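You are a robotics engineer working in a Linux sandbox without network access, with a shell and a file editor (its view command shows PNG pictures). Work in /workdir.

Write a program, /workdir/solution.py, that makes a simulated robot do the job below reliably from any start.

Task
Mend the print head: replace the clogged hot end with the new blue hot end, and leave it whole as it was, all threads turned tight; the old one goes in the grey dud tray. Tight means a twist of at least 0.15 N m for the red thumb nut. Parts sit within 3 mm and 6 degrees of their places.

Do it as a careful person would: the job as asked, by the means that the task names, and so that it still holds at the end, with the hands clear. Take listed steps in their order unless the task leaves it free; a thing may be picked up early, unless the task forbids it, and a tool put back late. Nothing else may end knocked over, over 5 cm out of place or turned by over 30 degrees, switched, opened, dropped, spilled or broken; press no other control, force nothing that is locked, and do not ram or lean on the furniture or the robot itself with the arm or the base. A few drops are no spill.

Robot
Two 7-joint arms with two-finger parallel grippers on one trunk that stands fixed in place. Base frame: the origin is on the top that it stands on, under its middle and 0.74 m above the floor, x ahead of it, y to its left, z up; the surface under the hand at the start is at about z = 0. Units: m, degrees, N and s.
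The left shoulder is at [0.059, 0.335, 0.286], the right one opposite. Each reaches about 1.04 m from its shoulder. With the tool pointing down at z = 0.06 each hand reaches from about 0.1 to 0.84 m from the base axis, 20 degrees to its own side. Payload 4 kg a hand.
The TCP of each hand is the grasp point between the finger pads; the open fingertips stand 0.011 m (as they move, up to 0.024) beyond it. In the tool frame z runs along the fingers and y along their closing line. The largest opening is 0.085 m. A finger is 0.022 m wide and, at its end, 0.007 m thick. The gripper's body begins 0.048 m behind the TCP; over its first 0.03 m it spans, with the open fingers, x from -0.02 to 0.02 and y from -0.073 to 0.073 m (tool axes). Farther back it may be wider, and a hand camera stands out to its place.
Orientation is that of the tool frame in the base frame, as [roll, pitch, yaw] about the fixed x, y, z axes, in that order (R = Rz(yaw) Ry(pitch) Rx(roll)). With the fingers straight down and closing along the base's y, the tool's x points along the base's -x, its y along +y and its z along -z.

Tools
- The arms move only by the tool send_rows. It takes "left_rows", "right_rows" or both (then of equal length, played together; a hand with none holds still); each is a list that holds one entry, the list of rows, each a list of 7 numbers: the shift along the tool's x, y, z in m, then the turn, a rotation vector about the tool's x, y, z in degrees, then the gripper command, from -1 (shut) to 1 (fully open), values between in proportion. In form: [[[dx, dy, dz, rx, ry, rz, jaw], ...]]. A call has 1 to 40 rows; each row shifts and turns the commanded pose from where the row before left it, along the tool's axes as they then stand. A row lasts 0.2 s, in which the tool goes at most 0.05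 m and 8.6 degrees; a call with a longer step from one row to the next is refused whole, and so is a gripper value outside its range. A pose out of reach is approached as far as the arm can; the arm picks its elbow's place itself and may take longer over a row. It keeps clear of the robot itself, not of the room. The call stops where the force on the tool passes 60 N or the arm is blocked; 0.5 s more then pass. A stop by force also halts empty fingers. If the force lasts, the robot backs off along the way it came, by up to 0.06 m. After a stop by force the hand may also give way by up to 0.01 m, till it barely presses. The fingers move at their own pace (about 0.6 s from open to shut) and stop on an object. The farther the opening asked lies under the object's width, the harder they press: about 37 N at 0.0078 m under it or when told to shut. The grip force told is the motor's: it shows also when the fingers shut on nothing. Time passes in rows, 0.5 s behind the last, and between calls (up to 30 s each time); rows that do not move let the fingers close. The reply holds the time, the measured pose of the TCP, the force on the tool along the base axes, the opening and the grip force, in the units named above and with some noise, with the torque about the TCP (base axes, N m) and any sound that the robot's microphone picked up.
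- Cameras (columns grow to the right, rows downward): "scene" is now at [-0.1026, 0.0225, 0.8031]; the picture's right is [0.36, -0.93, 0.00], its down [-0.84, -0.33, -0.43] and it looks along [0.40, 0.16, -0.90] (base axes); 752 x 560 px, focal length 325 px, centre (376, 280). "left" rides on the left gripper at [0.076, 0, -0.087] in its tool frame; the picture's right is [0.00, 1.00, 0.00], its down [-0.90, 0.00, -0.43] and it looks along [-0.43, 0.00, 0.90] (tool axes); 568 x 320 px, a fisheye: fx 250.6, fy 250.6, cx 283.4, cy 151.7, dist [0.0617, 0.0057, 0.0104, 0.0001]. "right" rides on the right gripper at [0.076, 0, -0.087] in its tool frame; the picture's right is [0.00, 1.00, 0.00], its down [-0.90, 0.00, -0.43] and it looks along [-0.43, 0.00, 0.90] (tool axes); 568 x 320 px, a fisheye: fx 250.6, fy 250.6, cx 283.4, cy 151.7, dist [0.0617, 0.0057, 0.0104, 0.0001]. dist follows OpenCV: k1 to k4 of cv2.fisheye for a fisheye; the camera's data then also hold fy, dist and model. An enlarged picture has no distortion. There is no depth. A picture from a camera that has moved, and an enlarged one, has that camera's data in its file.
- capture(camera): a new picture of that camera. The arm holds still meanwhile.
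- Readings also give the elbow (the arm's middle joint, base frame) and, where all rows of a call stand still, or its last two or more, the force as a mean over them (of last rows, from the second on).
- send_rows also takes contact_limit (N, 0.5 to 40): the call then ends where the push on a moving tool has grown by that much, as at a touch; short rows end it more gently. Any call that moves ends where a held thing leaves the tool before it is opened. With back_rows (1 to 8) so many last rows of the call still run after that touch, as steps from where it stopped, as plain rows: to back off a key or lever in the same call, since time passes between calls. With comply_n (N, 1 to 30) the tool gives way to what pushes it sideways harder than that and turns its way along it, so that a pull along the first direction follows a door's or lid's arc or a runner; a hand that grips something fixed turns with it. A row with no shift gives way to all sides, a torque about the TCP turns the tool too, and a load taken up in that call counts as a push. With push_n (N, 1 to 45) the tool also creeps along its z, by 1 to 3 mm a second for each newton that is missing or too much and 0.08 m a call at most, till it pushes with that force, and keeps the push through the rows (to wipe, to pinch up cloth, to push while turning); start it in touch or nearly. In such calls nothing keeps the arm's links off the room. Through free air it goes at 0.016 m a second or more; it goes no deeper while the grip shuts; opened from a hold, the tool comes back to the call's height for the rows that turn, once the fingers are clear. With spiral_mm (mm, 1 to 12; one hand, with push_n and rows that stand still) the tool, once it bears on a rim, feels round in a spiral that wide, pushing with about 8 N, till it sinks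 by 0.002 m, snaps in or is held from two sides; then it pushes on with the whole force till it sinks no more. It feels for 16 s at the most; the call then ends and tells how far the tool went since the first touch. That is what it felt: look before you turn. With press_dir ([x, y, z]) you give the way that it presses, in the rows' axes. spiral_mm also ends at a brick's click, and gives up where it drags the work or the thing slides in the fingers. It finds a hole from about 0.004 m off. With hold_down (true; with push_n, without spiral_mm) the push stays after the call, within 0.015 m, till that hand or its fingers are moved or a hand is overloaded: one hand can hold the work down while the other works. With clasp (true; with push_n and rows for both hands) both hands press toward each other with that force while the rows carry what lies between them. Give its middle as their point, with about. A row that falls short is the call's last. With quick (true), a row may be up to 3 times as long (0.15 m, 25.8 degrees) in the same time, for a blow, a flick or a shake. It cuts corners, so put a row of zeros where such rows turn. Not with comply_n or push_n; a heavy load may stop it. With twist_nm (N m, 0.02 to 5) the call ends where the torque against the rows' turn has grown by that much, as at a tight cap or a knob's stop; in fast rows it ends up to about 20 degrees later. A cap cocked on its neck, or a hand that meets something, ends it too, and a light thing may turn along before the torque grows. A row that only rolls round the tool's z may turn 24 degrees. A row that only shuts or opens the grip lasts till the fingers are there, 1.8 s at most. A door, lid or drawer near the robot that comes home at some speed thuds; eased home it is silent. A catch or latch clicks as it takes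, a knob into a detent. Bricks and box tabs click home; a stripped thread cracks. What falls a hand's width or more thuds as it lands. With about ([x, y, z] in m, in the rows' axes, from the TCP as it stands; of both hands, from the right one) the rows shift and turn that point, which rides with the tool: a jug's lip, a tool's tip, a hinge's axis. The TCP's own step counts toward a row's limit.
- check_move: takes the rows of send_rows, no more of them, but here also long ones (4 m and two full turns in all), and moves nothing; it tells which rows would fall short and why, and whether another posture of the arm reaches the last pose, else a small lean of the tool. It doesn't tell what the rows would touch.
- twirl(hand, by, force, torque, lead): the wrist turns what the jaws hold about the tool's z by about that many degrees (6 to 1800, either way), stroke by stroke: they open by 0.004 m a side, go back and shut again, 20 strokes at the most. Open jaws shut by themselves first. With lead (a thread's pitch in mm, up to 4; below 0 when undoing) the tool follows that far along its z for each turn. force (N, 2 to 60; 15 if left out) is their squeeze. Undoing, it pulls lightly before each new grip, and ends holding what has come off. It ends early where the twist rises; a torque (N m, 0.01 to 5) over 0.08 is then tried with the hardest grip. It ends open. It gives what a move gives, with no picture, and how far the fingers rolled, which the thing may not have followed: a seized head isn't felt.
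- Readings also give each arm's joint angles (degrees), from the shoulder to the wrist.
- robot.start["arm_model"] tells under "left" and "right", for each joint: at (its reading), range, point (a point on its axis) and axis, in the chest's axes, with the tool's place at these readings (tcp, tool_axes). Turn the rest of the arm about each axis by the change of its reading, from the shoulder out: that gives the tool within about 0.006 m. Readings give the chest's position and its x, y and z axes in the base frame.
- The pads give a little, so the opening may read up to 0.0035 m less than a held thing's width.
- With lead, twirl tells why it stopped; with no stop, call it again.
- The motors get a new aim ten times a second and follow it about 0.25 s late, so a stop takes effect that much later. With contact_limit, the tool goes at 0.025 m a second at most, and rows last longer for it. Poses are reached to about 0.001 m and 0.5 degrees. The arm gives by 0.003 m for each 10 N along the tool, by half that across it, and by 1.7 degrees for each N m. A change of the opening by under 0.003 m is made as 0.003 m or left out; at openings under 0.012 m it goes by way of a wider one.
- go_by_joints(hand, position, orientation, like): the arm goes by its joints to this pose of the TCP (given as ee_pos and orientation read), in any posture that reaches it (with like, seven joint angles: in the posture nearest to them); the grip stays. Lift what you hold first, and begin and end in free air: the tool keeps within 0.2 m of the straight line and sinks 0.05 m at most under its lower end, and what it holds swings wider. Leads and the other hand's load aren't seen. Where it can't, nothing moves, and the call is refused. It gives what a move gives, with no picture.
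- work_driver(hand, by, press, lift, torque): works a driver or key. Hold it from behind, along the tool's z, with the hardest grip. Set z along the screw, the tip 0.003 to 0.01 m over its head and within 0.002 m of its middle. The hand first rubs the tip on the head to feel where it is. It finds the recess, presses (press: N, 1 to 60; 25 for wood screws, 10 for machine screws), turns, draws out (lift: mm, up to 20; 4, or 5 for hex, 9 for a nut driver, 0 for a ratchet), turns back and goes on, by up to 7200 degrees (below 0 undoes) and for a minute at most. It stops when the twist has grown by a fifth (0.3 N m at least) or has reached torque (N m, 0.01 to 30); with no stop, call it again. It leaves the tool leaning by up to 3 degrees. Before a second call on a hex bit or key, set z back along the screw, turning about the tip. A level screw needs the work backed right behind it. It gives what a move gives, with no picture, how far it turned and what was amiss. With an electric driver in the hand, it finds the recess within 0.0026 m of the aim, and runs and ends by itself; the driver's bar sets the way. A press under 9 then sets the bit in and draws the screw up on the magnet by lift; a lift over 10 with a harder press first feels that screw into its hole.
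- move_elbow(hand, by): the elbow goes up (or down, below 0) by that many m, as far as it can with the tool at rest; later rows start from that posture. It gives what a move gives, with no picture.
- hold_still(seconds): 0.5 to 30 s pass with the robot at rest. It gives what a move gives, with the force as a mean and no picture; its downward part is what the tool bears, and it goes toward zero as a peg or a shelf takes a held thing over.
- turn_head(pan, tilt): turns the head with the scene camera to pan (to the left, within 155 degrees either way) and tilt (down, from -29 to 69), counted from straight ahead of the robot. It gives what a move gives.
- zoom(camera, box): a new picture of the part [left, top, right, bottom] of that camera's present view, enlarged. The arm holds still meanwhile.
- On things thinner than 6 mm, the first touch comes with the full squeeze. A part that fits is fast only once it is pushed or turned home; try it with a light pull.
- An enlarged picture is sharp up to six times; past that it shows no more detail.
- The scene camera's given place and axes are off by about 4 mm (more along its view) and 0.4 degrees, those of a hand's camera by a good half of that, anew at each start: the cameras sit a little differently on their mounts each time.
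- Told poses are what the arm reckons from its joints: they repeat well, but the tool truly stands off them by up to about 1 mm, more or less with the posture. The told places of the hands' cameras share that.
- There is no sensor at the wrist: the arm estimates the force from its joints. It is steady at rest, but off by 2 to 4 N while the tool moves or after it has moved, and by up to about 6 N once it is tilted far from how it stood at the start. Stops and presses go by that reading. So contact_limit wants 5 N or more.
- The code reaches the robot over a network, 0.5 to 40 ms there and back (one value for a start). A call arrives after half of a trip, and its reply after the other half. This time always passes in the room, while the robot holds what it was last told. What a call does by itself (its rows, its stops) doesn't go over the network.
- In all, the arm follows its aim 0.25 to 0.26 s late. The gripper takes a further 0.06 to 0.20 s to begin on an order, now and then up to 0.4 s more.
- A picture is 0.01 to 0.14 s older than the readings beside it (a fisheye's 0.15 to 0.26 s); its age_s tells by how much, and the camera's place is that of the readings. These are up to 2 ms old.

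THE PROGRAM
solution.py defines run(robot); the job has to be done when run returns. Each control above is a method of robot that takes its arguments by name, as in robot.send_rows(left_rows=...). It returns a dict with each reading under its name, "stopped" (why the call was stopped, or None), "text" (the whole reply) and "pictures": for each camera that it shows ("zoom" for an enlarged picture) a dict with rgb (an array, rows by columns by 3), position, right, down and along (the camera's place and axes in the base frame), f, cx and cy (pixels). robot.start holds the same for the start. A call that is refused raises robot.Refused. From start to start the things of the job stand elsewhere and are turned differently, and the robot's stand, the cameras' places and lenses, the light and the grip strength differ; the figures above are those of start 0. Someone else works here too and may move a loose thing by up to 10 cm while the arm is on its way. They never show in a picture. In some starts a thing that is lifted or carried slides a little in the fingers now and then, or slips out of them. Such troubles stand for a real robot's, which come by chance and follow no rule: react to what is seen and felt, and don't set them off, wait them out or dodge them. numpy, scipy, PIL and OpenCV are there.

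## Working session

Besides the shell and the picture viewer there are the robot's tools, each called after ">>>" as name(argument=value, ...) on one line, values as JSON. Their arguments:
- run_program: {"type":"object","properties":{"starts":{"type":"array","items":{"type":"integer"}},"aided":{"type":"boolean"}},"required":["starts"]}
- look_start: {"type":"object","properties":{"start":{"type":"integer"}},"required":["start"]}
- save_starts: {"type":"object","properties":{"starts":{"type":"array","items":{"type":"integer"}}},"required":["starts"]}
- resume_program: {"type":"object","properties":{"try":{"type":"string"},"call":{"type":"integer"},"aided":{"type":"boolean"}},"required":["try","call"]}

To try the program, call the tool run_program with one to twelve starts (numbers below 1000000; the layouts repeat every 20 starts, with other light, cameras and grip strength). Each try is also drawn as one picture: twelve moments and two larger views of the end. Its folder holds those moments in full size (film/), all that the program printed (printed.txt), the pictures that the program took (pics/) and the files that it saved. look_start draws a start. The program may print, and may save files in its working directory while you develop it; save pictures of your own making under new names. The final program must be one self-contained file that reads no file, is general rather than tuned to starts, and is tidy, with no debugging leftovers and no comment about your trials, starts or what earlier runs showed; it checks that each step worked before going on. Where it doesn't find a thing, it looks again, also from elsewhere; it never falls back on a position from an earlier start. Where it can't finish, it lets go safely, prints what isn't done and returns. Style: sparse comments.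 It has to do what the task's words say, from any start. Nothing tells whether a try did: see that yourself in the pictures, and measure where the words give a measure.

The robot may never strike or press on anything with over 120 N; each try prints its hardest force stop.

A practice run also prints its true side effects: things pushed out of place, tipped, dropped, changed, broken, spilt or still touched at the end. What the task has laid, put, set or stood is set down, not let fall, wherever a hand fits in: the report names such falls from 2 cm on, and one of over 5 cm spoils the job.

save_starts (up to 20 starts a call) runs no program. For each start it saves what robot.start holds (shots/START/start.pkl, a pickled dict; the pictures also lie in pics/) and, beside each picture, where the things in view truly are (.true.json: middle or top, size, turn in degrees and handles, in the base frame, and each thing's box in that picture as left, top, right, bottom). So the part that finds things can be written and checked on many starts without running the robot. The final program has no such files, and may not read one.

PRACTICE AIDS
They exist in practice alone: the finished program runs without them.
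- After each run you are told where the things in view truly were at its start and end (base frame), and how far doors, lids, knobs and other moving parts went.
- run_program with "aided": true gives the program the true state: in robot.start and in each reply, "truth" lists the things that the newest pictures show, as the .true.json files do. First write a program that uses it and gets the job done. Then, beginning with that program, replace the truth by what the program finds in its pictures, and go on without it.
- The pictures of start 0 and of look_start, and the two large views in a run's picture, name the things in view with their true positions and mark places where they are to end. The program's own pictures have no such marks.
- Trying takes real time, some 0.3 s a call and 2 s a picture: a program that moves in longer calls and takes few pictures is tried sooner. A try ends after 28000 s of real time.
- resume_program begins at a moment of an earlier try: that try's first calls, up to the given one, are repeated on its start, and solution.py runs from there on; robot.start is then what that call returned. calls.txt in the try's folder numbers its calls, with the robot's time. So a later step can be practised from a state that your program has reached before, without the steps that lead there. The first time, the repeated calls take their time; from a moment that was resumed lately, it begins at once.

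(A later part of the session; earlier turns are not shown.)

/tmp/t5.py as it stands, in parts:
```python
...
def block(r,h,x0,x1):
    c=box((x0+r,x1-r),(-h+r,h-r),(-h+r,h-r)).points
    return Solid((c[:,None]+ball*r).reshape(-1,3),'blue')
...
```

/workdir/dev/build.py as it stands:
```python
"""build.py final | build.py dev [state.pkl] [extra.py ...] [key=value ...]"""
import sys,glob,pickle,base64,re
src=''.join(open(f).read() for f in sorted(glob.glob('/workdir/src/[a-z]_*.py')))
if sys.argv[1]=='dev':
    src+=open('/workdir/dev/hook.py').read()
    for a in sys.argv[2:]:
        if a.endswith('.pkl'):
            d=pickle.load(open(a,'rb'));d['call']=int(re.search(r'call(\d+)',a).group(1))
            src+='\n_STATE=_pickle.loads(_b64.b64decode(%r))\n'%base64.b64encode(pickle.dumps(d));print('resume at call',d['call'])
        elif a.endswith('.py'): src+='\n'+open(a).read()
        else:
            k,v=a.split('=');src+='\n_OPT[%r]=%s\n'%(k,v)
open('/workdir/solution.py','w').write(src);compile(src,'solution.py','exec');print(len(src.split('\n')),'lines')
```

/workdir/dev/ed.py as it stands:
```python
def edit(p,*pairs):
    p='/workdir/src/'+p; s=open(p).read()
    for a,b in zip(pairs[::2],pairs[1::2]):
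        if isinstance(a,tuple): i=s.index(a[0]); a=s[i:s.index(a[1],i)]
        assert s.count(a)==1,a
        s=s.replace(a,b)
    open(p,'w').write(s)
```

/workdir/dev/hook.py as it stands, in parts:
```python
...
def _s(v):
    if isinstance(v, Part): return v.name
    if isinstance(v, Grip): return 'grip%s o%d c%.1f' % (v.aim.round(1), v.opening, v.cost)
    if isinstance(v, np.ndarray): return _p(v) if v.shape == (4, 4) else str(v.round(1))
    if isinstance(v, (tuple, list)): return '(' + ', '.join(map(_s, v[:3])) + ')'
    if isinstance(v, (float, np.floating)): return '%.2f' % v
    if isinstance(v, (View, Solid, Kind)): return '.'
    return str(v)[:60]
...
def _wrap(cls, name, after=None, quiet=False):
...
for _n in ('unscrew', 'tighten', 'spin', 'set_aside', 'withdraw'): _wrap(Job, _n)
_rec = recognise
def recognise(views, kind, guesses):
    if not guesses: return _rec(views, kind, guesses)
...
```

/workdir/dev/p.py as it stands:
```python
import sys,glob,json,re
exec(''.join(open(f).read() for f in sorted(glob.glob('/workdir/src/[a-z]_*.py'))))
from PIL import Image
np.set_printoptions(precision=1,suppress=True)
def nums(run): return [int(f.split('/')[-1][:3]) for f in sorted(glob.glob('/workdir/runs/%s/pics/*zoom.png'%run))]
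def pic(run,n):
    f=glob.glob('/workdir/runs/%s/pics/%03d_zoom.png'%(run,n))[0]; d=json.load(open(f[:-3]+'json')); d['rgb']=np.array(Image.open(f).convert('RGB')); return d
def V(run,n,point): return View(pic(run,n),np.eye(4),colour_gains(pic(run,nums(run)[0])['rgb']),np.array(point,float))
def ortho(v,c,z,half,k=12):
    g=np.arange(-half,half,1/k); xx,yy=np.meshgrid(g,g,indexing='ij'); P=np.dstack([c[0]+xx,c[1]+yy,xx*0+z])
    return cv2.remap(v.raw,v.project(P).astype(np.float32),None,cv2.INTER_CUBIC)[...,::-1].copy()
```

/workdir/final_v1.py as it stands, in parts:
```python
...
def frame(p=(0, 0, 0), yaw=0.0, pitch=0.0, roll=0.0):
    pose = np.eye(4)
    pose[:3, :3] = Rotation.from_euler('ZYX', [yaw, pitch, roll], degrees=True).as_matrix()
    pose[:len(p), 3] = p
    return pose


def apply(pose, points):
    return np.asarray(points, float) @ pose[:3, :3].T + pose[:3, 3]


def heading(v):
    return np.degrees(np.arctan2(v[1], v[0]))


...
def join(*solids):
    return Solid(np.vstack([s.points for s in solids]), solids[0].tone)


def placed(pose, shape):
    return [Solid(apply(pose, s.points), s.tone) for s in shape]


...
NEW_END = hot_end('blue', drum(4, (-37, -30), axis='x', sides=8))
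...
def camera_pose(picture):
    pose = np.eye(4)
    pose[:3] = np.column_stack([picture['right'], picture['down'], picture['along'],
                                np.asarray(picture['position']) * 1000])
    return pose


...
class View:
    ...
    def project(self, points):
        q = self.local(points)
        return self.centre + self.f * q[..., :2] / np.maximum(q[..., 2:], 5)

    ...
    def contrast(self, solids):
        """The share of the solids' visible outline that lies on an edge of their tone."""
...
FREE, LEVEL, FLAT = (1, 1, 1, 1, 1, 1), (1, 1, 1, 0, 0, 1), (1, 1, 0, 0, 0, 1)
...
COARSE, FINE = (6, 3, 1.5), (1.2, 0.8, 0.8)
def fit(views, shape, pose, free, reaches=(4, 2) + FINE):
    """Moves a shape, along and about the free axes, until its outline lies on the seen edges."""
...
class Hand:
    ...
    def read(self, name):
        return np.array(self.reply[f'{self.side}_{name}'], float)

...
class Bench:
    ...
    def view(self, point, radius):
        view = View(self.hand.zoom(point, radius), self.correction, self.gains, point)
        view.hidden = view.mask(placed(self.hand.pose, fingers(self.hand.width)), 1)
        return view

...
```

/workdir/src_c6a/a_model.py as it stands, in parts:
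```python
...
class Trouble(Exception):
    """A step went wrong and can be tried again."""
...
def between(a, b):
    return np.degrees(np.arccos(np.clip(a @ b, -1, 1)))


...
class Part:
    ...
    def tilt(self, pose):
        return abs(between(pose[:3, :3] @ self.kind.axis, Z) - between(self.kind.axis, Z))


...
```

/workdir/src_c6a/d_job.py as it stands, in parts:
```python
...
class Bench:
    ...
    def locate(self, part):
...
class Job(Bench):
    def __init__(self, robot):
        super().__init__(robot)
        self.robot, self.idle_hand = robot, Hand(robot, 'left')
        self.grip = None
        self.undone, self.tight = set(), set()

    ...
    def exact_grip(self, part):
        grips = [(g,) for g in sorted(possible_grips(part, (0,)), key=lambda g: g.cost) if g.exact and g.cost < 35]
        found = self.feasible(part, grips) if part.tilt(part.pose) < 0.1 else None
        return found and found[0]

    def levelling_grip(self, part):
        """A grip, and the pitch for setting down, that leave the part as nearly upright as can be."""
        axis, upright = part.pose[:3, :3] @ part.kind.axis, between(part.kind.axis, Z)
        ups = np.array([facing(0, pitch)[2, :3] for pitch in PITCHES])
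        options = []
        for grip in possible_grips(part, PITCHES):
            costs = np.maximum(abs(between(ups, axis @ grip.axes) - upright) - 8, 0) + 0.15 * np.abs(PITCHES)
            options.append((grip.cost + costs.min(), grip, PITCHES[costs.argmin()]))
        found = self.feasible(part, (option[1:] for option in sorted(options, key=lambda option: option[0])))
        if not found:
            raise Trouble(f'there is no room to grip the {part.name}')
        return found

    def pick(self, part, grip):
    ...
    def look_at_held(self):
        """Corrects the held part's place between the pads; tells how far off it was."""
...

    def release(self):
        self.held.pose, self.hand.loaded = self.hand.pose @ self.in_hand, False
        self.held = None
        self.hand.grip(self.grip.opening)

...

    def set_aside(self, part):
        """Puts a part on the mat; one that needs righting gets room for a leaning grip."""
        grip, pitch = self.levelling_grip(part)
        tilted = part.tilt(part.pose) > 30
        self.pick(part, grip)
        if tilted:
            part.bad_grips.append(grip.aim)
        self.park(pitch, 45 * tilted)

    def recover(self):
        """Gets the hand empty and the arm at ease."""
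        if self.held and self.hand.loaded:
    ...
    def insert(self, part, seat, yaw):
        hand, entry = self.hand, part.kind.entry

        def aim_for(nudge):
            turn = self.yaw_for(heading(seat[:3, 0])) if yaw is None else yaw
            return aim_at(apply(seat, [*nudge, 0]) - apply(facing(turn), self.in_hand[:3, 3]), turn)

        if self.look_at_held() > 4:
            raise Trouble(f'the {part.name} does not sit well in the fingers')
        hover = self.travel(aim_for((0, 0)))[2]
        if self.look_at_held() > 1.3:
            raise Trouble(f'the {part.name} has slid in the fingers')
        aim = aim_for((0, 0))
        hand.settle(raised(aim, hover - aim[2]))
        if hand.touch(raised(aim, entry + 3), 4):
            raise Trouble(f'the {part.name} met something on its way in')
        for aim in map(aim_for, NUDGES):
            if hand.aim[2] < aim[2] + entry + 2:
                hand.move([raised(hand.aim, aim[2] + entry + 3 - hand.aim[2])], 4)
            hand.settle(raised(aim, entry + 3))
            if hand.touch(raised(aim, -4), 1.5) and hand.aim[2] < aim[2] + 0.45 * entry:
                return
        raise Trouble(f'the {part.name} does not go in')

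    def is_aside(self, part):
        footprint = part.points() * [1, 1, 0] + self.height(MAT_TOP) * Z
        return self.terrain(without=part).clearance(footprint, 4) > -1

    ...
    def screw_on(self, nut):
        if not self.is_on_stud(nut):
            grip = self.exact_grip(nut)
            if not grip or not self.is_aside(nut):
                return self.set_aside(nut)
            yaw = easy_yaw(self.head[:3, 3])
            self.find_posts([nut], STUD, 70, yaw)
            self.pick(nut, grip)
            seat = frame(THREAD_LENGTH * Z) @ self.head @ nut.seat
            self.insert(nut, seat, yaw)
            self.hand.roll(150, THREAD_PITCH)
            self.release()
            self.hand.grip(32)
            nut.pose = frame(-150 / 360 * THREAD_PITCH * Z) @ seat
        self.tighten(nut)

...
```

View /workdir/v/a.png

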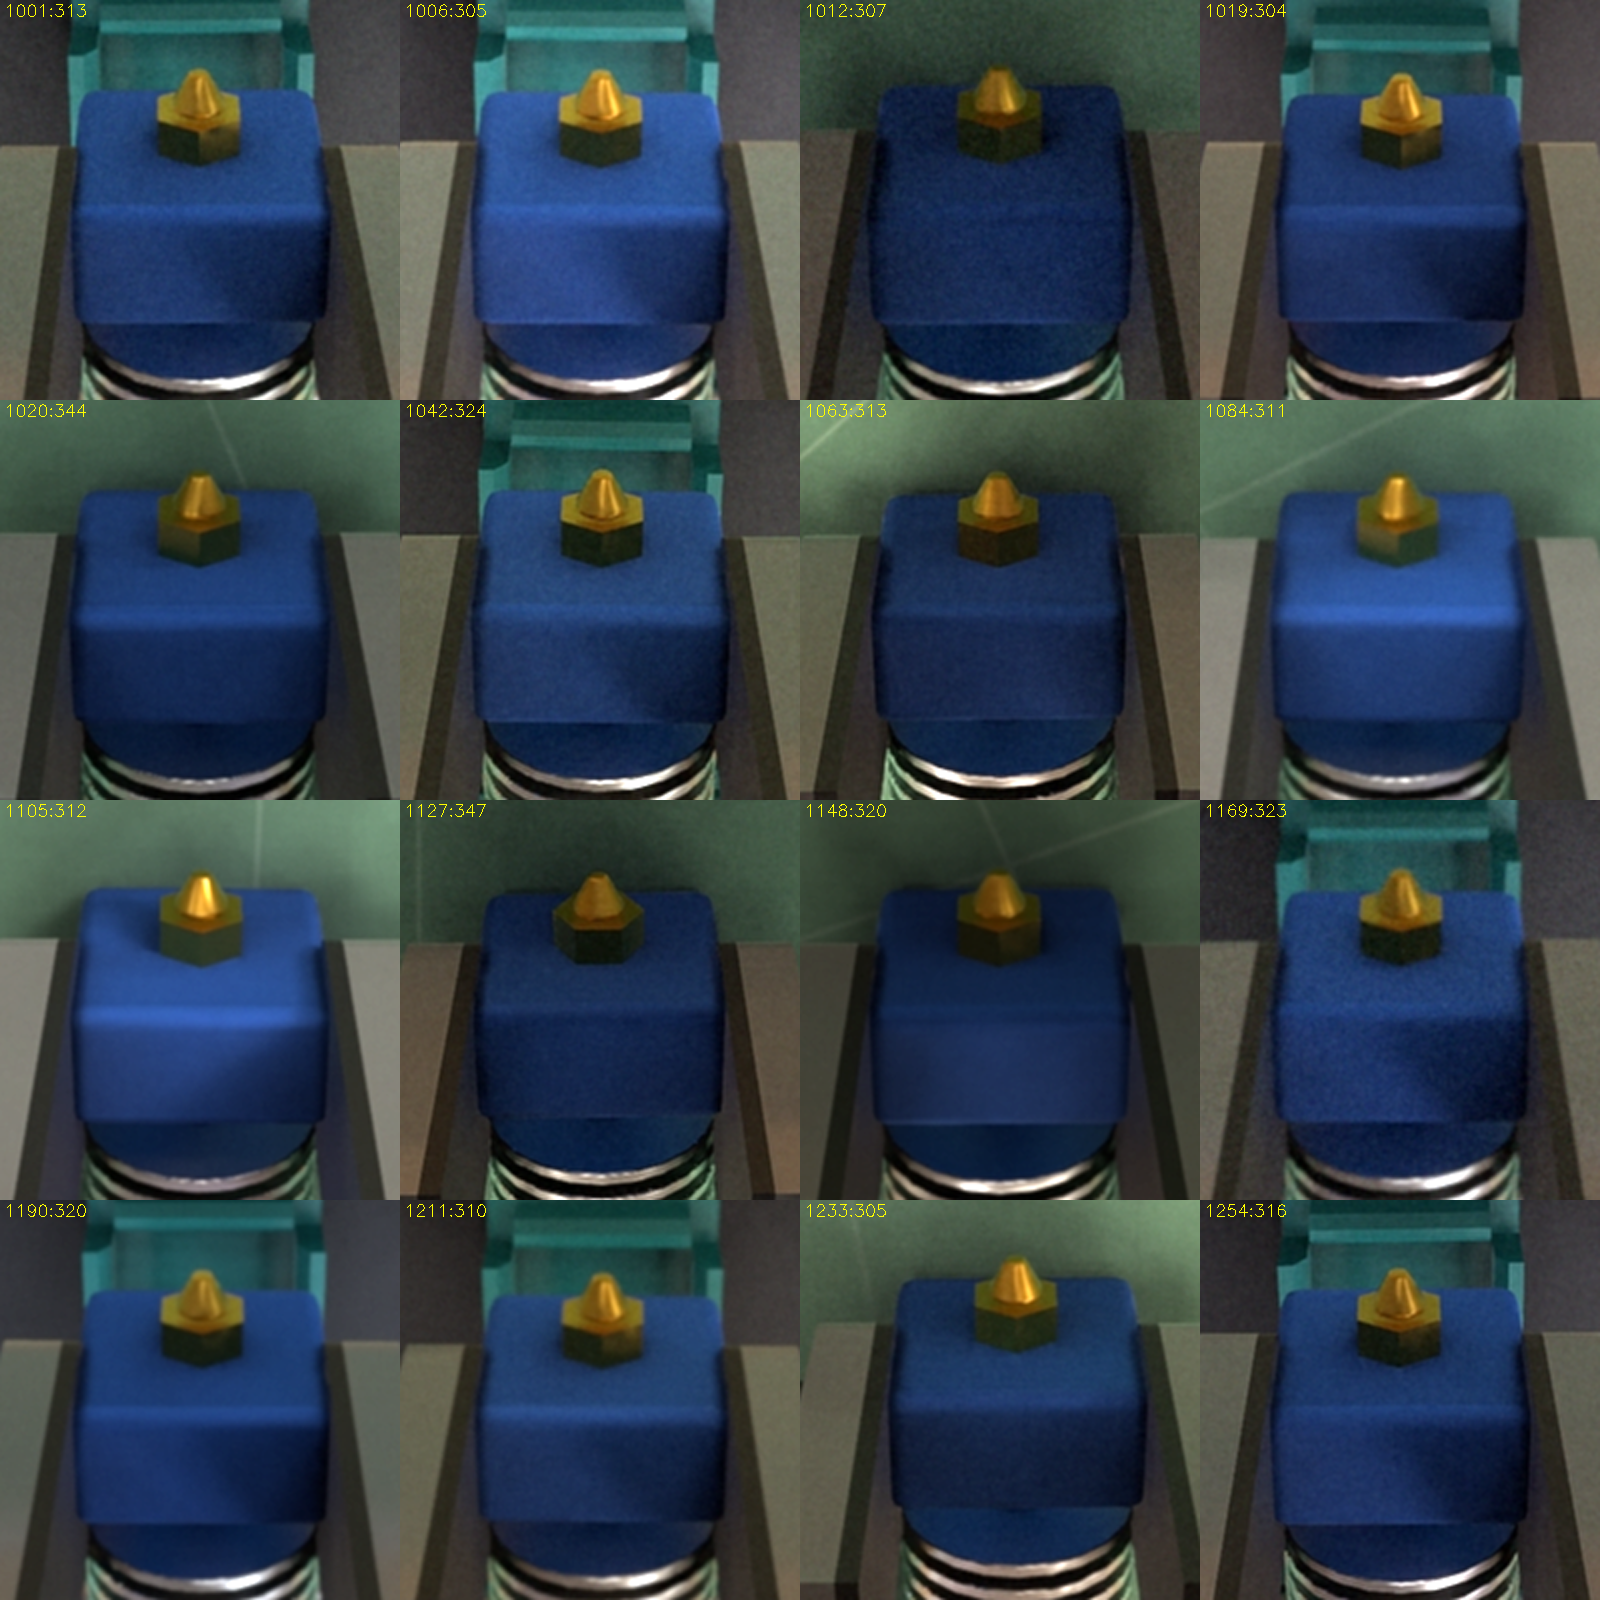

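```bash
cd /workdir
cat > dev/hexes.py <<'EOF'
exec(open('/workdir/dev/p.py').read())
import os,pickle
def sixfold(view, pose, span=75, r0=1.5, r1=6.5):
    a, r = np.meshgrid(np.radians(np.arange(-span, span + 1, 3)), np.arange(r0, r1, 0.1))
    spots = view.project(apply(pose, np.dstack([np.full_like(r, -30), r * np.sin(a), r * np.cos(a)])))
    rim = r1 - 0.1 * cv2.remap(view.tone('blue'), spots.astype(np.float32), None, cv2.INTER_LINEAR).sum(axis=0)
    waves = np.column_stack([np.cos(k * a[0]) for k in (0, 1, 6)] + [np.sin(a[0])])
    x = np.linalg.lstsq(waves, rim, rcond=None)[0]
    return x, (waves @ x - rim).std()
if __name__=='__main__':
  try: held=pickle.load(open('/workdir/v/heldpics.pkl','rb'))
  except Exception: held={}
  for r in sorted(os.path.basename(d) for d in glob.glob('/workdir/runs/0[1-9]*')):
    if int(r[:3])<int(sys.argv[1]) or not nums(r): continue
    if r not in held:
        held[r]=[]
        for n in nums(r):
            im=cv2.imread('/workdir/runs/%s/pics/%03d_zoom.png'%(r,n),cv2.IMREAD_REDUCED_COLOR_4).astype(int)
            m=((im[...,0]-im[...,1])>0.22*(im[...,0]+12))&(im[...,0]>im[...,2])
            if m.mean()>0.025: held[r].append(n)
        pickle.dump(held,open('/workdir/v/heldpics.pkl','wb'))
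    out=[]
    for n in held[r]:
        d=pic(r,n); c=camera_pose(d); yaw=heading(c[:3,0])-90
        v=V(r,n,apply(frame(c[:3,3],yaw),[76,0,-110]))
        p=fit([v],NEW_END.shape[:1],frame(apply(frame(c[:3,3],yaw),[96,0,-110]),yaw),FLAT,(6,3,1.5))
        p=fit([v],NEW_END.shape[:1],p,LEVEL,(3,1.5)+FINE)
        if v.contrast(placed(p,NEW_END.shape[:1]))<0.3: out.append('%d:-'%n); continue
        x,s=sixfold(v,p); out.append('%d: %+.2f (r%.1f c%+.1f s%+.1f e%.2f)'%(n,x[2],x[0],x[1],x[3],s))
    print(r[:3],r[9:],' '.join(out))
EOF
python dev/hexes.py 17
```

```text
017 0 329: +0.00 (r1.5 c-0.0 s+0.0 e0.00) 333: +0.00 (r1.5 c-0.0 s+0.0 e0.00) 369: +0.00 (r1.5 c-0.0 s+0.0 e0.00) 373: +0.00 (r1.5 c-0.0 s+0.0 e0.00)
017 10 293: +0.00 (r1.5 c-0.0 s+0.0 e0.00) 333: +0.00 (r1.5 c-0.0 s+0.0 e0.00) 337: +0.00 (r1.5 c-0.0 s+0.0 e0.00) 375: +0.00 (r1.5 c-0.0 s+0.0 e0.00) 379: +0.00 (r1.5 c-0.0 s+0.0 e0.00)
017 3 293: +0.00 (r1.5 c-0.0 s+0.0 e0.00) 297: +0.00 (r1.5 c-0.0 s+0.0 e0.00) 333: +0.00 (r1.5 c-0.0 s+0.0 e0.00) 337: +0.00 (r1.5 c-0.0 s+0.0 e0.00)
017 7 373: +0.00 (r1.5 c-0.0 s+0.0 e0.00) 377: +0.00 (r1.5 c-0.0 s+0.0 e0.00) 412: +0.00 (r1.5 c-0.0 s+0.0 e0.00) 416: +0.00 (r1.5 c-0.0 s+0.0 e0.00)
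018 25 291: +0.00 (r1.5 c-0.0 s+0.0 e0.00) 295: +0.00 (r1.5 c-0.0 s+0.0 e0.00) 327:-
018 28 
018 31 
018 37 314: +0.00 (r1.5 c-0.0 s+0.0 e0.00) 318: +0.00 (r1.5 c-0.0 s+0.0 e0.00)
019 22 
019 26 
019 28 
019 29 
019 31 
019 33 
019 35 
019 39 [ WARN:0@9.051] global loadsave.cpp:275 findDecoder imread_('/workdir/runs/020_start22/pics/100_zoom.png'): can't open/read file: check file path/integrity
Traceback (most recent call last):
  File "/workdir/dev/hexes.py", line 18, in <module>
    im=cv2.imread('/workdir/runs/%s/pics/%03d_zoom.png'%(r,n),cv2.IMREAD_REDUCED_COLOR_4).astype(int)
       ^^^^^^^^^^^^^^^^^^^^^^^^^^^^^^^^^^^^^^^^^^^^^^^^^^^^^^^^^^^^^^^^^^^^^^^^^^^^^^^^^^^^^^^^^
AttributeError: 'NoneType' object has no attribute 'astype'
```

```bash
cd /workdir; sed -i "s/int(f.split('\/')\[-1\]\[:3\]) for f in sorted(glob.glob('\/workdir\/runs\/%s\/pics\/\*zoom.png'%run))\]/int(f.split('\/')[-1].split('_')[0]) for f in sorted(glob.glob('\/workdir\/runs\/%s\/pics\/*zoom.png'%run),key=lambda f:(len(f),f))]/" dev/p.py; grep -n "def nums" dev/p.py; python - <<'EOF'
exec(open('/workdir/dev/p.py').read())
ims=[]
for r,n in (('028_start1127',347),('028_start1020',344)):
    d=pic(r,n); c=camera_pose(d); yaw=heading(c[:3,0])-90
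    v=V(r,n,apply(frame(c[:3,3],yaw),[76,0,-110]))
    p0=frame(apply(frame(c[:3,3],yaw),[96,0,-110]),yaw)
    p=fit([v],NEW_END.shape[:1],p0,FLAT,(6,3,1.5))
    p=fit([v],NEW_END.shape[:1],p,LEVEL,(3,1.5)+FINE); print(p0[:3,3],p[:3,3])
    im=v.raw[...,::-1].copy()
    for q,col in ((p0,(0,0,255)),(p,(0,255,255))):
        for uv in v.project(apply(q,[[-30,0,0],[-30,11,11],[-30,-11,11],[-30,11,-11],[-30,-11,-11],[-18,11,11],[-37,0,0]])): cv2.circle(im,tuple(int(x) for x in uv),2,col,-1)
    ims+= [im,cv2.cvtColor((v.tone('blue')*255).astype(np.uint8),cv2.COLOR_GRAY2BGR)]
cv2.imwrite('/workdir/v/a.png',cv2.resize(np.vstack([np.hstack([i[:250,150:420] for i in ims])]),None,fx=1.48,fy=1.48))
EOF
```

```text
5:def nums(run): return [int(f.split('/')[-1].split('_')[0]) for f in sorted(glob.glob('/workdir/runs/%s/pics/*zoom.png'%run),key=lambda f:(len(f),f))]
[ 431.8 -246.2   19.8] [ 432.8 -241.8   16.9]
[432.4 -72.   19.4] [435.2 -73.6  22.8]
```

View /workdir/v/a.png

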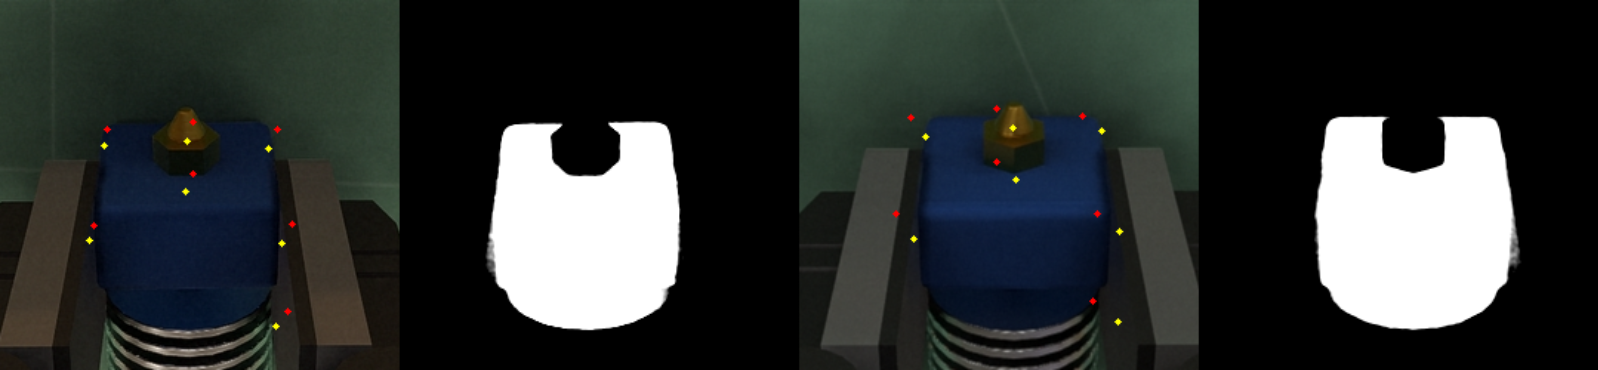

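```bash
cd /workdir; python - <<'EOF'
s=open('dev/hexes.py').read()
i=s.index('def sixfold'); j=s.index("if __name__")
s=s[:i]+'''def sixfold(view, pose):
    y, z = np.meshgrid((-1.7, 0, 1.7), np.arange(-2, 9, 0.1))
    spots = view.project(apply(pose, np.dstack([np.full_like(y, -30), y, z]))).astype(np.float32)
    left, middle, right = 9 - 0.1 * cv2.remap(view.tone('blue'), spots, None, cv2.INTER_LINEAR).sum(axis=0)
    return middle - (left + right) / 2, middle, left - right
'''+s[j:]
s=s.replace("""        p=fit([v],NEW_END.shape[:1],frame(apply(frame(c[:3,3],yaw),[96,0,-110]),yaw),FLAT,(6,3,1.5))
        p=fit([v],NEW_END.shape[:1],p,LEVEL,(3,1.5)+FINE)
""","""        p=fit([v],NEW_END.shape,frame(apply(frame(c[:3,3],yaw),[94,0,-110]),yaw),FLAT,(4,3,1.5)+FINE)
""").replace("NEW_END.shape[:1]))<0.3","NEW_END.shape))<0.3").replace("x,s=sixfold(v,p); out.append('%d: %+.2f (r%.1f c%+.1f s%+.1f e%.2f)'%(n,x[2],x[0],x[1],x[3],s))","out.append('%d: %+.2f (%.1f %+.1f)'%(n,*sixfold(v,p)))")
open('dev/hexes.py','w').write(s)
EOF
rm v/heldpics.pkl; python dev/hexes.py 17 | grep ':'
```

```text
017 0 329: +0.85 (4.2 +0.2) 333: +0.84 (4.3 -0.1) 369: +0.79 (4.6 +0.1) 373: +0.86 (4.4 +0.1)
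017 10 293: +0.74 (4.5 -0.0) 333: +0.75 (4.7 -0.3) 337: +0.88 (4.8 +0.1) 375: +0.83 (4.7 -0.1) 379: +0.83 (4.6 -0.1)
017 3 293: +0.82 (3.9 +0.2) 297: +0.67 (3.7 +0.1) 333: +0.70 (3.9 -0.3) 337: +0.72 (3.8 -0.1)
017 7 373: -0.04 (3.9 +0.0) 377: +0.13 (3.8 -0.0) 412: +0.10 (4.0 -0.0) 416: +0.04 (3.9 +0.0)
018 25 291: +0.86 (4.4 +0.1) 295: +0.89 (4.5 -0.0) 327:-
018 37 314: +0.76 (4.4 -0.2) 318: +0.88 (5.3 -0.1)
020 26 501: +0.94 (4.5 -0.1) 526: +0.02 (3.9 +0.0) 530: +0.06 (3.6 +0.0) 624:-
020 31 411: +0.60 (2.3 +1.0) 434: +0.59 (1.7 +1.6) 501: +0.23 (2.6 +0.9) 532: +0.11 (3.4 +0.0) 536: +0.09 (3.6 -0.2) 564:- 570:- 621:-
023 22 374: +0.81 (4.0 -0.0) 430: +0.74 (4.0 +0.1) 434: +0.71 (4.1 -0.3)
023 26 369: +0.79 (4.1 -0.2) 416: +0.79 (4.4 -0.2) 420: +0.85 (4.3 -0.0)
023 31 354: +0.61 (1.9 +1.5) 417: +0.79 (3.9 -0.3) 421: +0.78 (4.0 -0.5) 454:- 500:- 623:-
024 23 364: +0.66 (3.4 +0.2) 450: +0.14 (3.1 -0.1) 454: +0.14 (2.9 -0.3) 527:-
024 26 408: +0.82 (4.4 -0.2)
024 28 411: +0.80 (4.5 +0.0) 462: +0.90 (4.2 -0.0) 466: +0.87 (5.7 +0.4) 497:- 521:- 571:- 575:-
024 35 395: +0.80 (4.3 +0.1) 446:- 560:- 564:-
025 24 30:- 416: +0.78 (4.1 +0.3) 467: +0.10 (3.8 -0.1) 471: +0.10 (3.8 -0.0) 554:-
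025 29 365: +0.82 (4.2 +0.3) 418: +0.85 (4.1 -0.2) 422: +0.72 (4.1 -0.4) 495:-
025 35 468: +0.78 (4.6 -0.1) 515: -0.00 (3.9 -0.0) 519: +0.02 (3.8 -0.1)
025 38 407: +0.70 (3.9 +0.4) 457: +0.71 (3.1 -0.9) 461: +0.79 (3.9 -0.1) 541:-
027 1001 308: +0.88 (4.4 -0.1) 313: +0.77 (4.2 -0.1)
027 1006 301: +0.83 (4.3 +0.1) 305: +0.80 (4.3 +0.1)
027 1012 307: +0.91 (5.0 -0.1) 313: +0.93 (4.8 +0.1)
027 1019 300: +0.80 (4.0 +0.2) 304: +0.79 (4.0 -0.4)
028 1020 344: +0.78 (4.2 +0.1) 348: +0.85 (4.4 +0.0) 381:-
028 1042 320: +0.88 (4.2 +0.1) 324: +0.86 (4.2 -0.1)
028 1063 313: +0.70 (3.7 -0.5) 318: +0.76 (3.8 +0.2)
028 1084 30:- 311: +0.76 (4.0 +0.2) 316: +0.76 (4.0 +0.0)
028 1105 312: +0.85 (4.3 +0.1) 316: +0.74 (4.2 -0.1) 346:-
028 1127 347: +0.06 (3.5 -0.1) 352: +0.09 (3.6 +0.1)
028 1148 320: +0.83 (4.7 -0.1) 326: +0.85 (5.2 +0.1)
028 1169 319: +0.79 (4.1 +0.2) 323: +0.75 (3.9 -0.1)
028 1190 316: +0.73 (4.2 -0.0) 320: +0.80 (4.2 -0.0) 352:- 376:-
028 1211 305: +0.82 (4.2 +0.0) 310: +0.82 (4.0 +0.1)
028 1233 305: +0.80 (4.3 +0.1) 309: +0.91 (5.5 -0.1)
028 1254 312: +0.86 (4.8 -0.1) 316: +0.86 (4.6 -0.0)
030 1019 310: +0.85 (3.7 -0.2) 314: +0.68 (3.7 +0.6) 349:-
030 1127 348: +0.10 (4.0 -0.1) 352: +0.12 (3.5 -0.4)
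030 1211 323: +0.86 (4.0 +0.0) 327: +0.72 (4.0 +0.0)
030 1233 312: +0.79 (4.2 +0.1) 316: +0.75 (3.9 -0.0)
```

```bash
cd /workdir; python - <<'EOF'
exec(open('dev/ed.py').read())
s=open('src/b_vision.py').read()
s+='''

def shows_flat(view, pose):
    """Whether the new hot end's nozzle has a flat of its hexagon on top, where a corner belongs."""
    y, z = np.meshgrid((-1.7, 0, 1.7), np.arange(-2, 9, 0.1))
    spots = view.project(apply(pose, np.dstack([np.full_like(y, -30), y, z]))).astype(np.float32)
    left, middle, right = 9 - 0.1 * cv2.remap(view.tone('blue'), spots, None, cv2.INTER_LINEAR).sum(axis=0)
    return 1 < middle < 7 and middle - (left + right) / 2 < 0.35
'''
open('src/b_vision.py','w').write(s)
edit('d_job.py',
"""        self.grip = None
        self.undone""","""        self.grip, self.quarter_turns = None, 0
        self.undone""",
('''    def levelling_grip(self, part):''','''        ups = '''),
'''    def levelling_grip(self, part, axis, upright):
        """A grip, and the pitch for setting down, that bring this axis nearest to that angle from the vertical."""
''',
('''    def set_aside(self, part):''','''        self.pick(part, grip)
        if tilted'''),
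'''    def set_aside(self, part, quarter_turn=False):
        """Puts a part on the mat; one that needs righting gets room for a leaning grip."""
        axis, upright = (Y, 0) if quarter_turn else (part.kind.axis, between(part.kind.axis, Z))
        grip, pitch = self.levelling_grip(part, part.pose[:3, :3] @ axis, upright)
        tilted = quarter_turn or part.tilt(part.pose) > 30
''',
'''    def release(self):
''','''    def held_on_side(self):
        """Whether the new hot end has been found lying on a side face of its square block."""
        if self.held is not self.new or self.quarter_turns > 3 or self.look_at_held() > 4:
            return False
        pose = self.hand.pose @ self.in_hand
        return shows_flat(self.view(apply(pose, -30 * X), 25), pose)

    def release(self):
''',
'''        self.pick(part, grip)
        self.insert(part, self.head @ part.seat, None)
''','''        self.pick(part, grip)
        if self.held_on_side():
            self.release()
            self.quarter_turns += 1
            return self.set_aside(part, quarter_turn=True)
        self.insert(part, self.head @ part.seat, None)
''')
p='dev/hook.py'; s=open(p).read()
s=s.replace("_rec = recognise\n","_wrap(Job, 'held_on_side', lambda s, r: str(r), True)\n_rec = recognise\n")
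s=s.replace("""    if isinstance(v, Part): return v.name""","""    if isinstance(v, Part): return v.name""")
open(p,'w').write(s)
EOF
diff src_c6a/d_job.py src/d_job.py; ls runs/030_start1127/*.pkl runs/030_start1211/*.pkl; cat dev/toss.py
```

```text
252c252
<         self.grip = None
---
>         self.grip, self.quarter_turns = None, 0
275,277c275,276
<     def levelling_grip(self, part):
<         """A grip, and the pitch for setting down, that leave the part as nearly upright as can be."""
<         axis, upright = part.pose[:3, :3] @ part.kind.axis, between(part.kind.axis, Z)
---
>     def levelling_grip(self, part, axis, upright):
>         """A grip, and the pitch for setting down, that bring this axis nearest to that angle from the vertical."""
319a319,325
>     def held_on_side(self):
>         """Whether the new hot end has been found lying on a side face of its square block."""
>         if self.held is not self.new or self.quarter_turns > 3 or self.look_at_held() > 4:
>             return False
>         pose = self.hand.pose @ self.in_hand
>         return shows_flat(self.view(apply(pose, -30 * X), 25), pose)
> 
361c367
<     def set_aside(self, part):
---
>     def set_aside(self, part, quarter_turn=False):
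363,364c369,371
<         grip, pitch = self.levelling_grip(part)
<         tilted = part.tilt(part.pose) > 30
---
>         axis, upright = (Y, 0) if quarter_turn else (part.kind.axis, between(part.kind.axis, Z))
>         grip, pitch = self.levelling_grip(part, part.pose[:3, :3] @ axis, upright)
>         tilted = quarter_turn or part.tilt(part.pose) > 30
511a519,522
>         if self.held_on_side():
>             self.release()
>             self.quarter_turns += 1
>             return self.set_aside(part, quarter_turn=True)
runs/030_start1127/state0_call0.pkl
runs/030_start1127/state10_call460.pkl
runs/030_start1127/state11_call550.pkl
runs/030_start1127/state1_call33.pkl
runs/030_start1127/state2_call103.pkl
runs/030_start1127/state3_call171.pkl
runs/030_start1127/state4_call202.pkl
runs/030_start1127/state5_call208.pkl
runs/030_start1127/state6_call214.pkl
runs/030_start1127/state7_call247.pkl
runs/030_start1127/state8_call323.pkl
runs/030_start1127/state9_call363.pkl
runs/030_start1127/views.pkl
runs/030_start1211/state0_call0.pkl
runs/030_start1211/state10_call424.pkl
runs/030_start1211/state11_call519.pkl
runs/030_start1211/state1_call30.pkl
runs/030_start1211/state2_call106.pkl
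runs/030_start1211/state3_call175.pkl
runs/030_start1211/state4_call206.pkl
runs/030_start1211/state5_call212.pkl
runs/030_start1211/state6_call218.pkl
runs/030_start1211/state7_call252.pkl
runs/030_start1211/state8_call300.pkl
runs/030_start1211/state9_call338.pkl
runs/030_start1211/views.pkl

import random as _random
def _toss(job, part, rng):
    hand = job.hand
    job.recover(); job.locate(part)
    p = rng.choice([-30, 30, -45]); rank = rng.choice([0, 1]) if part.kind is SHROUD else 0
    one = Part(part.name, part.kind._replace(sites=part.kind.sites[rank:rank + 1]), (0, 0, 0)); one.pose = part.pose
    found = None
    for pp in (p, -p, p / 2, 0):
        found = job.feasible(part, [(g,) for g in sorted(possible_grips(one, (pp,)), key=lambda g: g.cost)[:60]])
        if found: break
    if not found: return
    job.pick(part, found[0])
    for _ in range(60):
        spot = apply(job.mat, [rng.uniform(20, 90), rng.uniform(-190, -110), 0])
        aim = aim_at(np.array([*spot[:2], rng.uniform(70, 100)]), rng.uniform(-180, 180), -np.sign(pp or 1) * rng.uniform(40, 70), rng.uniform(-15, 15))
        if is_easy(aim) and abs(aim[3] - easy_yaw(aim)) < 120 and job.terrain().clearance(apply(tool(aim), gripper(60)), 8) > 10 and hand.can_reach(aim): break
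    else: return job.park(pp)
    job.travel(aim)
    _log('TOSS', part.name, _p(hand.pose @ job.in_hand))
    hand.loaded = False; hand.grip(70); job.recover()
def _steps(self):
    allsteps = list(_steps0(self))
    yield from allsteps[:6]
    rng = _random.Random(0)
    for k, part in enumerate([self.shroud] * 4 + [self.new] * 2):
        def toss(part=part, k=k):
            rng.seed(int(self.head[1, 3] * 1000) + k)
            try: _toss(self, part, rng)
            except Trouble as e: _log('toss failed', e)
            return True
        yield 'toss', toss
        yield 'right ' + part.name, functools.partial(self.achieve, part, lambda p: self.is_aside(p) and self.exact_grip(p) and p.pose[2, 2] > 0, self.set_aside)
_steps0 = Job.steps
Job.steps = _steps
TRIES = 9
```

```bash
cd /workdir; python - <<'EOF'
exec(open('dev/ed.py').read())
edit('d_job.py',
('''    def held_on_side(self):''','''    def release(self):'''),
'''    def pick_squarely(self, part, grip):
        self.pick(part, grip)
        if self.look_at_held() > 4:
            raise Trouble(f'the {part.name} does not sit well in the fingers')

    def held_on_side(self):
        """Whether the new hot end, now in the fingers, lies on a side face of its square block."""
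        pose = self.hand.pose @ self.in_hand
        return shows_flat(self.view(apply(pose, -30 * X), 25), pose)

''',
'''        if self.look_at_held() > 4:
            raise Trouble(f'the {part.name} does not sit well in the fingers')
        hover =''','''        hover =''',
'''        self.pick(part, grip)
        if self.held_on_side():
''','''        self.pick_squarely(part, grip)
        if part is self.new and self.quarter_turns < 4 and self.held_on_side():
''',
'''            self.pick(nut, grip)
''','''            self.pick_squarely(nut, grip)
''')
EOF
cat > dev/rolls.py <<'EOF'
def _steps(self):
    yield from list(_steps0(self))[:1]
    for k in range(4):
        def turn(part=self.new):
            self.locate(part)
            grip = self.exact_grip(part)
            if not grip or not self.is_aside(part):
                return self.set_aside(part)
            self.pick_squarely(part, grip)
            self.held_on_side()
            self.release()
            self.set_aside(part, quarter_turn=True)
            return True
        yield 'turn', turn
    yield 'look', lambda: self.locate(self.new) or True
_steps0 = Job.steps
Job.steps = _steps
TRIES = 6
EOF
python dev/build.py dev dev/rolls.py
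```

```text
1497 lines
```

>>> run_program(starts=[7,22,25,33], aided=true)

```text
start 7: the program ran to its end; ended at 357 s after 221 calls; force stops 0; side effects: none; picture: runs/031_start7/film.png
truly, at the start (base frame, m): new blue hot end middle [0.504, -0.19, 0.011], turned -72.0 degrees; orange fan shroud middle [0.319, -0.02, 0.054], turned -90.0 degrees; red thumb nut middle [0.33, 0.02, 0.065], turned -90.0 degrees; red thumb nut middle [0.33, -0.06, 0.065], turned -90.0 degrees; clogged hot end middle [0.326, -0.02, 0.041], turned -90.0 degrees; dud tray top [0.385, 0.155, 0.014], turned -90.0 degrees; grey dud tray middle [0.385, 0.155, 0.023], turned -90.0 degrees; print head carriage middle [0.346, -0.02, 0.044], turned -90.0 degrees; print head board middle [0.35, -0.02, 0.015], turned -90.0 degrees; print head leaflet middle [0.617, 0.004, 0.133], turned -90.0 degrees
truly, at the end (base frame, m): new blue hot end middle [0.39, -0.214, 0.021], turned -173.0 degrees; orange fan shroud middle [0.319, -0.02, 0.054], turned -90.0 degrees; red thumb nut middle [0.33, 0.02, 0.065], turned -90.0 degrees; red thumb nut middle [0.33, -0.06, 0.065], turned -90.0 degrees; clogged hot end middle [0.326, -0.02, 0.041], turned -90.0 degrees; dud tray top [0.385, 0.155, 0.014], turned -90.0 degrees; print head carriage middle [0.346, -0.02, 0.044], turned -90.0 degrees; print head board middle [0.35, -0.02, 0.015], turned -90.0 degrees; grey dud tray middle [0.385, 0.155, 0.023], turned -90.0 degrees; print head leaflet middle [0.617, 0.004, 0.133], turned -90.0 degrees
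The print head is mended.

start 22: the program ran to its end; ended at 406 s after 259 calls; force stops 0; side effects: none; picture: runs/031_start22/film.png
truly, at the start (base frame, m): new blue hot end middle [0.372, -0.328, 0.021], turned 120.0 degrees; orange fan shroud middle [0.319, -0.12, 0.054], turned -90.0 degrees; red thumb nut middle [0.33, -0.08, 0.065], turned -90.0 degrees; red thumb nut middle [0.33, -0.16, 0.065], turned -90.0 degrees; clogged hot end middle [0.326, -0.12, 0.041], turned -90.0 degrees; dud tray top [0.385, 0.055, 0.014], turned -90.0 degrees; print head leaflet middle [0.613, -0.161, 0.133], turned -87.0 degrees; grey dud tray middle [0.385, 0.055, 0.023], turned -90.0 degrees; print head carriage middle [0.346, -0.12, 0.044], turned -90.0 degrees; print head board middle [0.35, -0.12, 0.015], turned -90.0 degrees
truly, at the end (base frame, m): new blue hot end middle [0.344, -0.314, 0.021], turned -48.0 degrees; orange fan shroud middle [0.319, -0.12, 0.054], turned -90.0 degrees; red thumb nut middle [0.33, -0.08, 0.065], turned -90.0 degrees; red thumb nut middle [0.33, -0.16, 0.065], turned -90.0 degrees; clogged hot end middle [0.326, -0.12, 0.041], turned -90.0 degrees; dud tray top [0.385, 0.055, 0.014], turned -90.0 degrees; print head carriage middle [0.346, -0.12, 0.044], turned -90.0 degrees; print head board middle [0.35, -0.12, 0.015], turned -90.0 degrees; print head leaflet middle [0.613, -0.161, 0.133], turned -87.0 degrees; grey dud tray middle [0.385, 0.055, 0.023], turned -90.0 degrees
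Trying again: the fingers missed the new hot end
The print head is mended.

start 25: the program ran to its end; ended at 291 s after 189 calls; force stops 0; side effects: none; picture: runs/031_start25/film.png
truly, at the start (base frame, m): new blue hot end middle [0.295, -0.218, 0.021], turned -179.0 degrees; orange fan shroud middle [0.269, -0.07, 0.054], turned -90.0 degrees; red thumb nut middle [0.28, -0.03, 0.065], turned -90.0 degrees; red thumb nut middle [0.28, -0.11, 0.065], turned -90.0 degrees; clogged hot end middle [0.276, -0.07, 0.041], turned -90.0 degrees; dud tray top [0.335, 0.105, 0.014], turned -90.0 degrees; grey dud tray middle [0.335, 0.105, 0.023], turned -90.0 degrees; print head carriage middle [0.296, -0.07, 0.044], turned -90.0 degrees; print head leaflet middle [0.568, -0.051, 0.133], turned -92.0 degrees; print head board middle [0.3, -0.07, 0.015], turned -90.0 degrees
truly, at the end (base frame, m): new blue hot end middle [0.302, -0.232, 0.021], turned -82.0 degrees; orange fan shroud middle [0.269, -0.07, 0.054], turned -90.0 degrees; red thumb nut middle [0.28, -0.03, 0.065], turned -90.0 degrees; red thumb nut middle [0.28, -0.11, 0.065], turned -90.0 degrees; clogged hot end middle [0.276, -0.07, 0.041], turned -90.0 degrees; dud tray top [0.335, 0.105, 0.014], turned -90.0 degrees; print head carriage middle [0.296, -0.07, 0.044], turned -90.0 degrees; print head board middle [0.3, -0.07, 0.015], turned -90.0 degrees; grey dud tray middle [0.335, 0.105, 0.023], turned -90.0 degrees; print head leaflet middle [0.568, -0.051, 0.133], turned -92.0 degrees
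The print head is mended.

start 33: the program ran to its end; ended at 260 s after 188 calls; force stops 0; side effects: none; picture: runs/031_start33/film.png
truly, at the start (base frame, m): new blue hot end middle [0.458, -0.158, 0.021], turned -97.0 degrees; orange fan shroud middle [0.319, 0.03, 0.054], turned -90.0 degrees; red thumb nut middle [0.33, 0.07, 0.065], turned -90.0 degrees; red thumb nut middle [0.33, -0.01, 0.065], turned -90.0 degrees; clogged hot end middle [0.326, 0.03, 0.041], turned -90.0 degrees; dud tray top [0.385, 0.205, 0.014], turned -90.0 degrees; grey dud tray middle [0.385, 0.205, 0.023], turned -90.0 degrees; print head carriage middle [0.346, 0.03, 0.044], turned -90.0 degrees; print head leaflet middle [0.609, -0.051, 0.133], turned -90.0 degrees; print head board middle [0.35, 0.03, 0.015], turned -90.0 degrees
truly, at the end (base frame, m): new blue hot end middle [0.39, -0.13, 0.021], turned -5.0 degrees; orange fan shroud middle [0.319, 0.03, 0.054], turned -90.0 degrees; red thumb nut middle [0.33, 0.07, 0.065], turned -90.0 degrees; red thumb nut middle [0.33, -0.01, 0.065], turned -90.0 degrees; clogged hot end middle [0.326, 0.03, 0.041], turned -90.0 degrees; dud tray top [0.385, 0.205, 0.014], turned -90.0 degrees; print head carriage middle [0.346, 0.03, 0.044], turned -90.0 degrees; print head board middle [0.35, 0.03, 0.015], turned -90.0 degrees; print head leaflet middle [0.609, -0.051, 0.133], turned -90.0 degrees; grey dud tray middle [0.385, 0.205, 0.023], turned -90.0 degrees
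The print head is mended.
```

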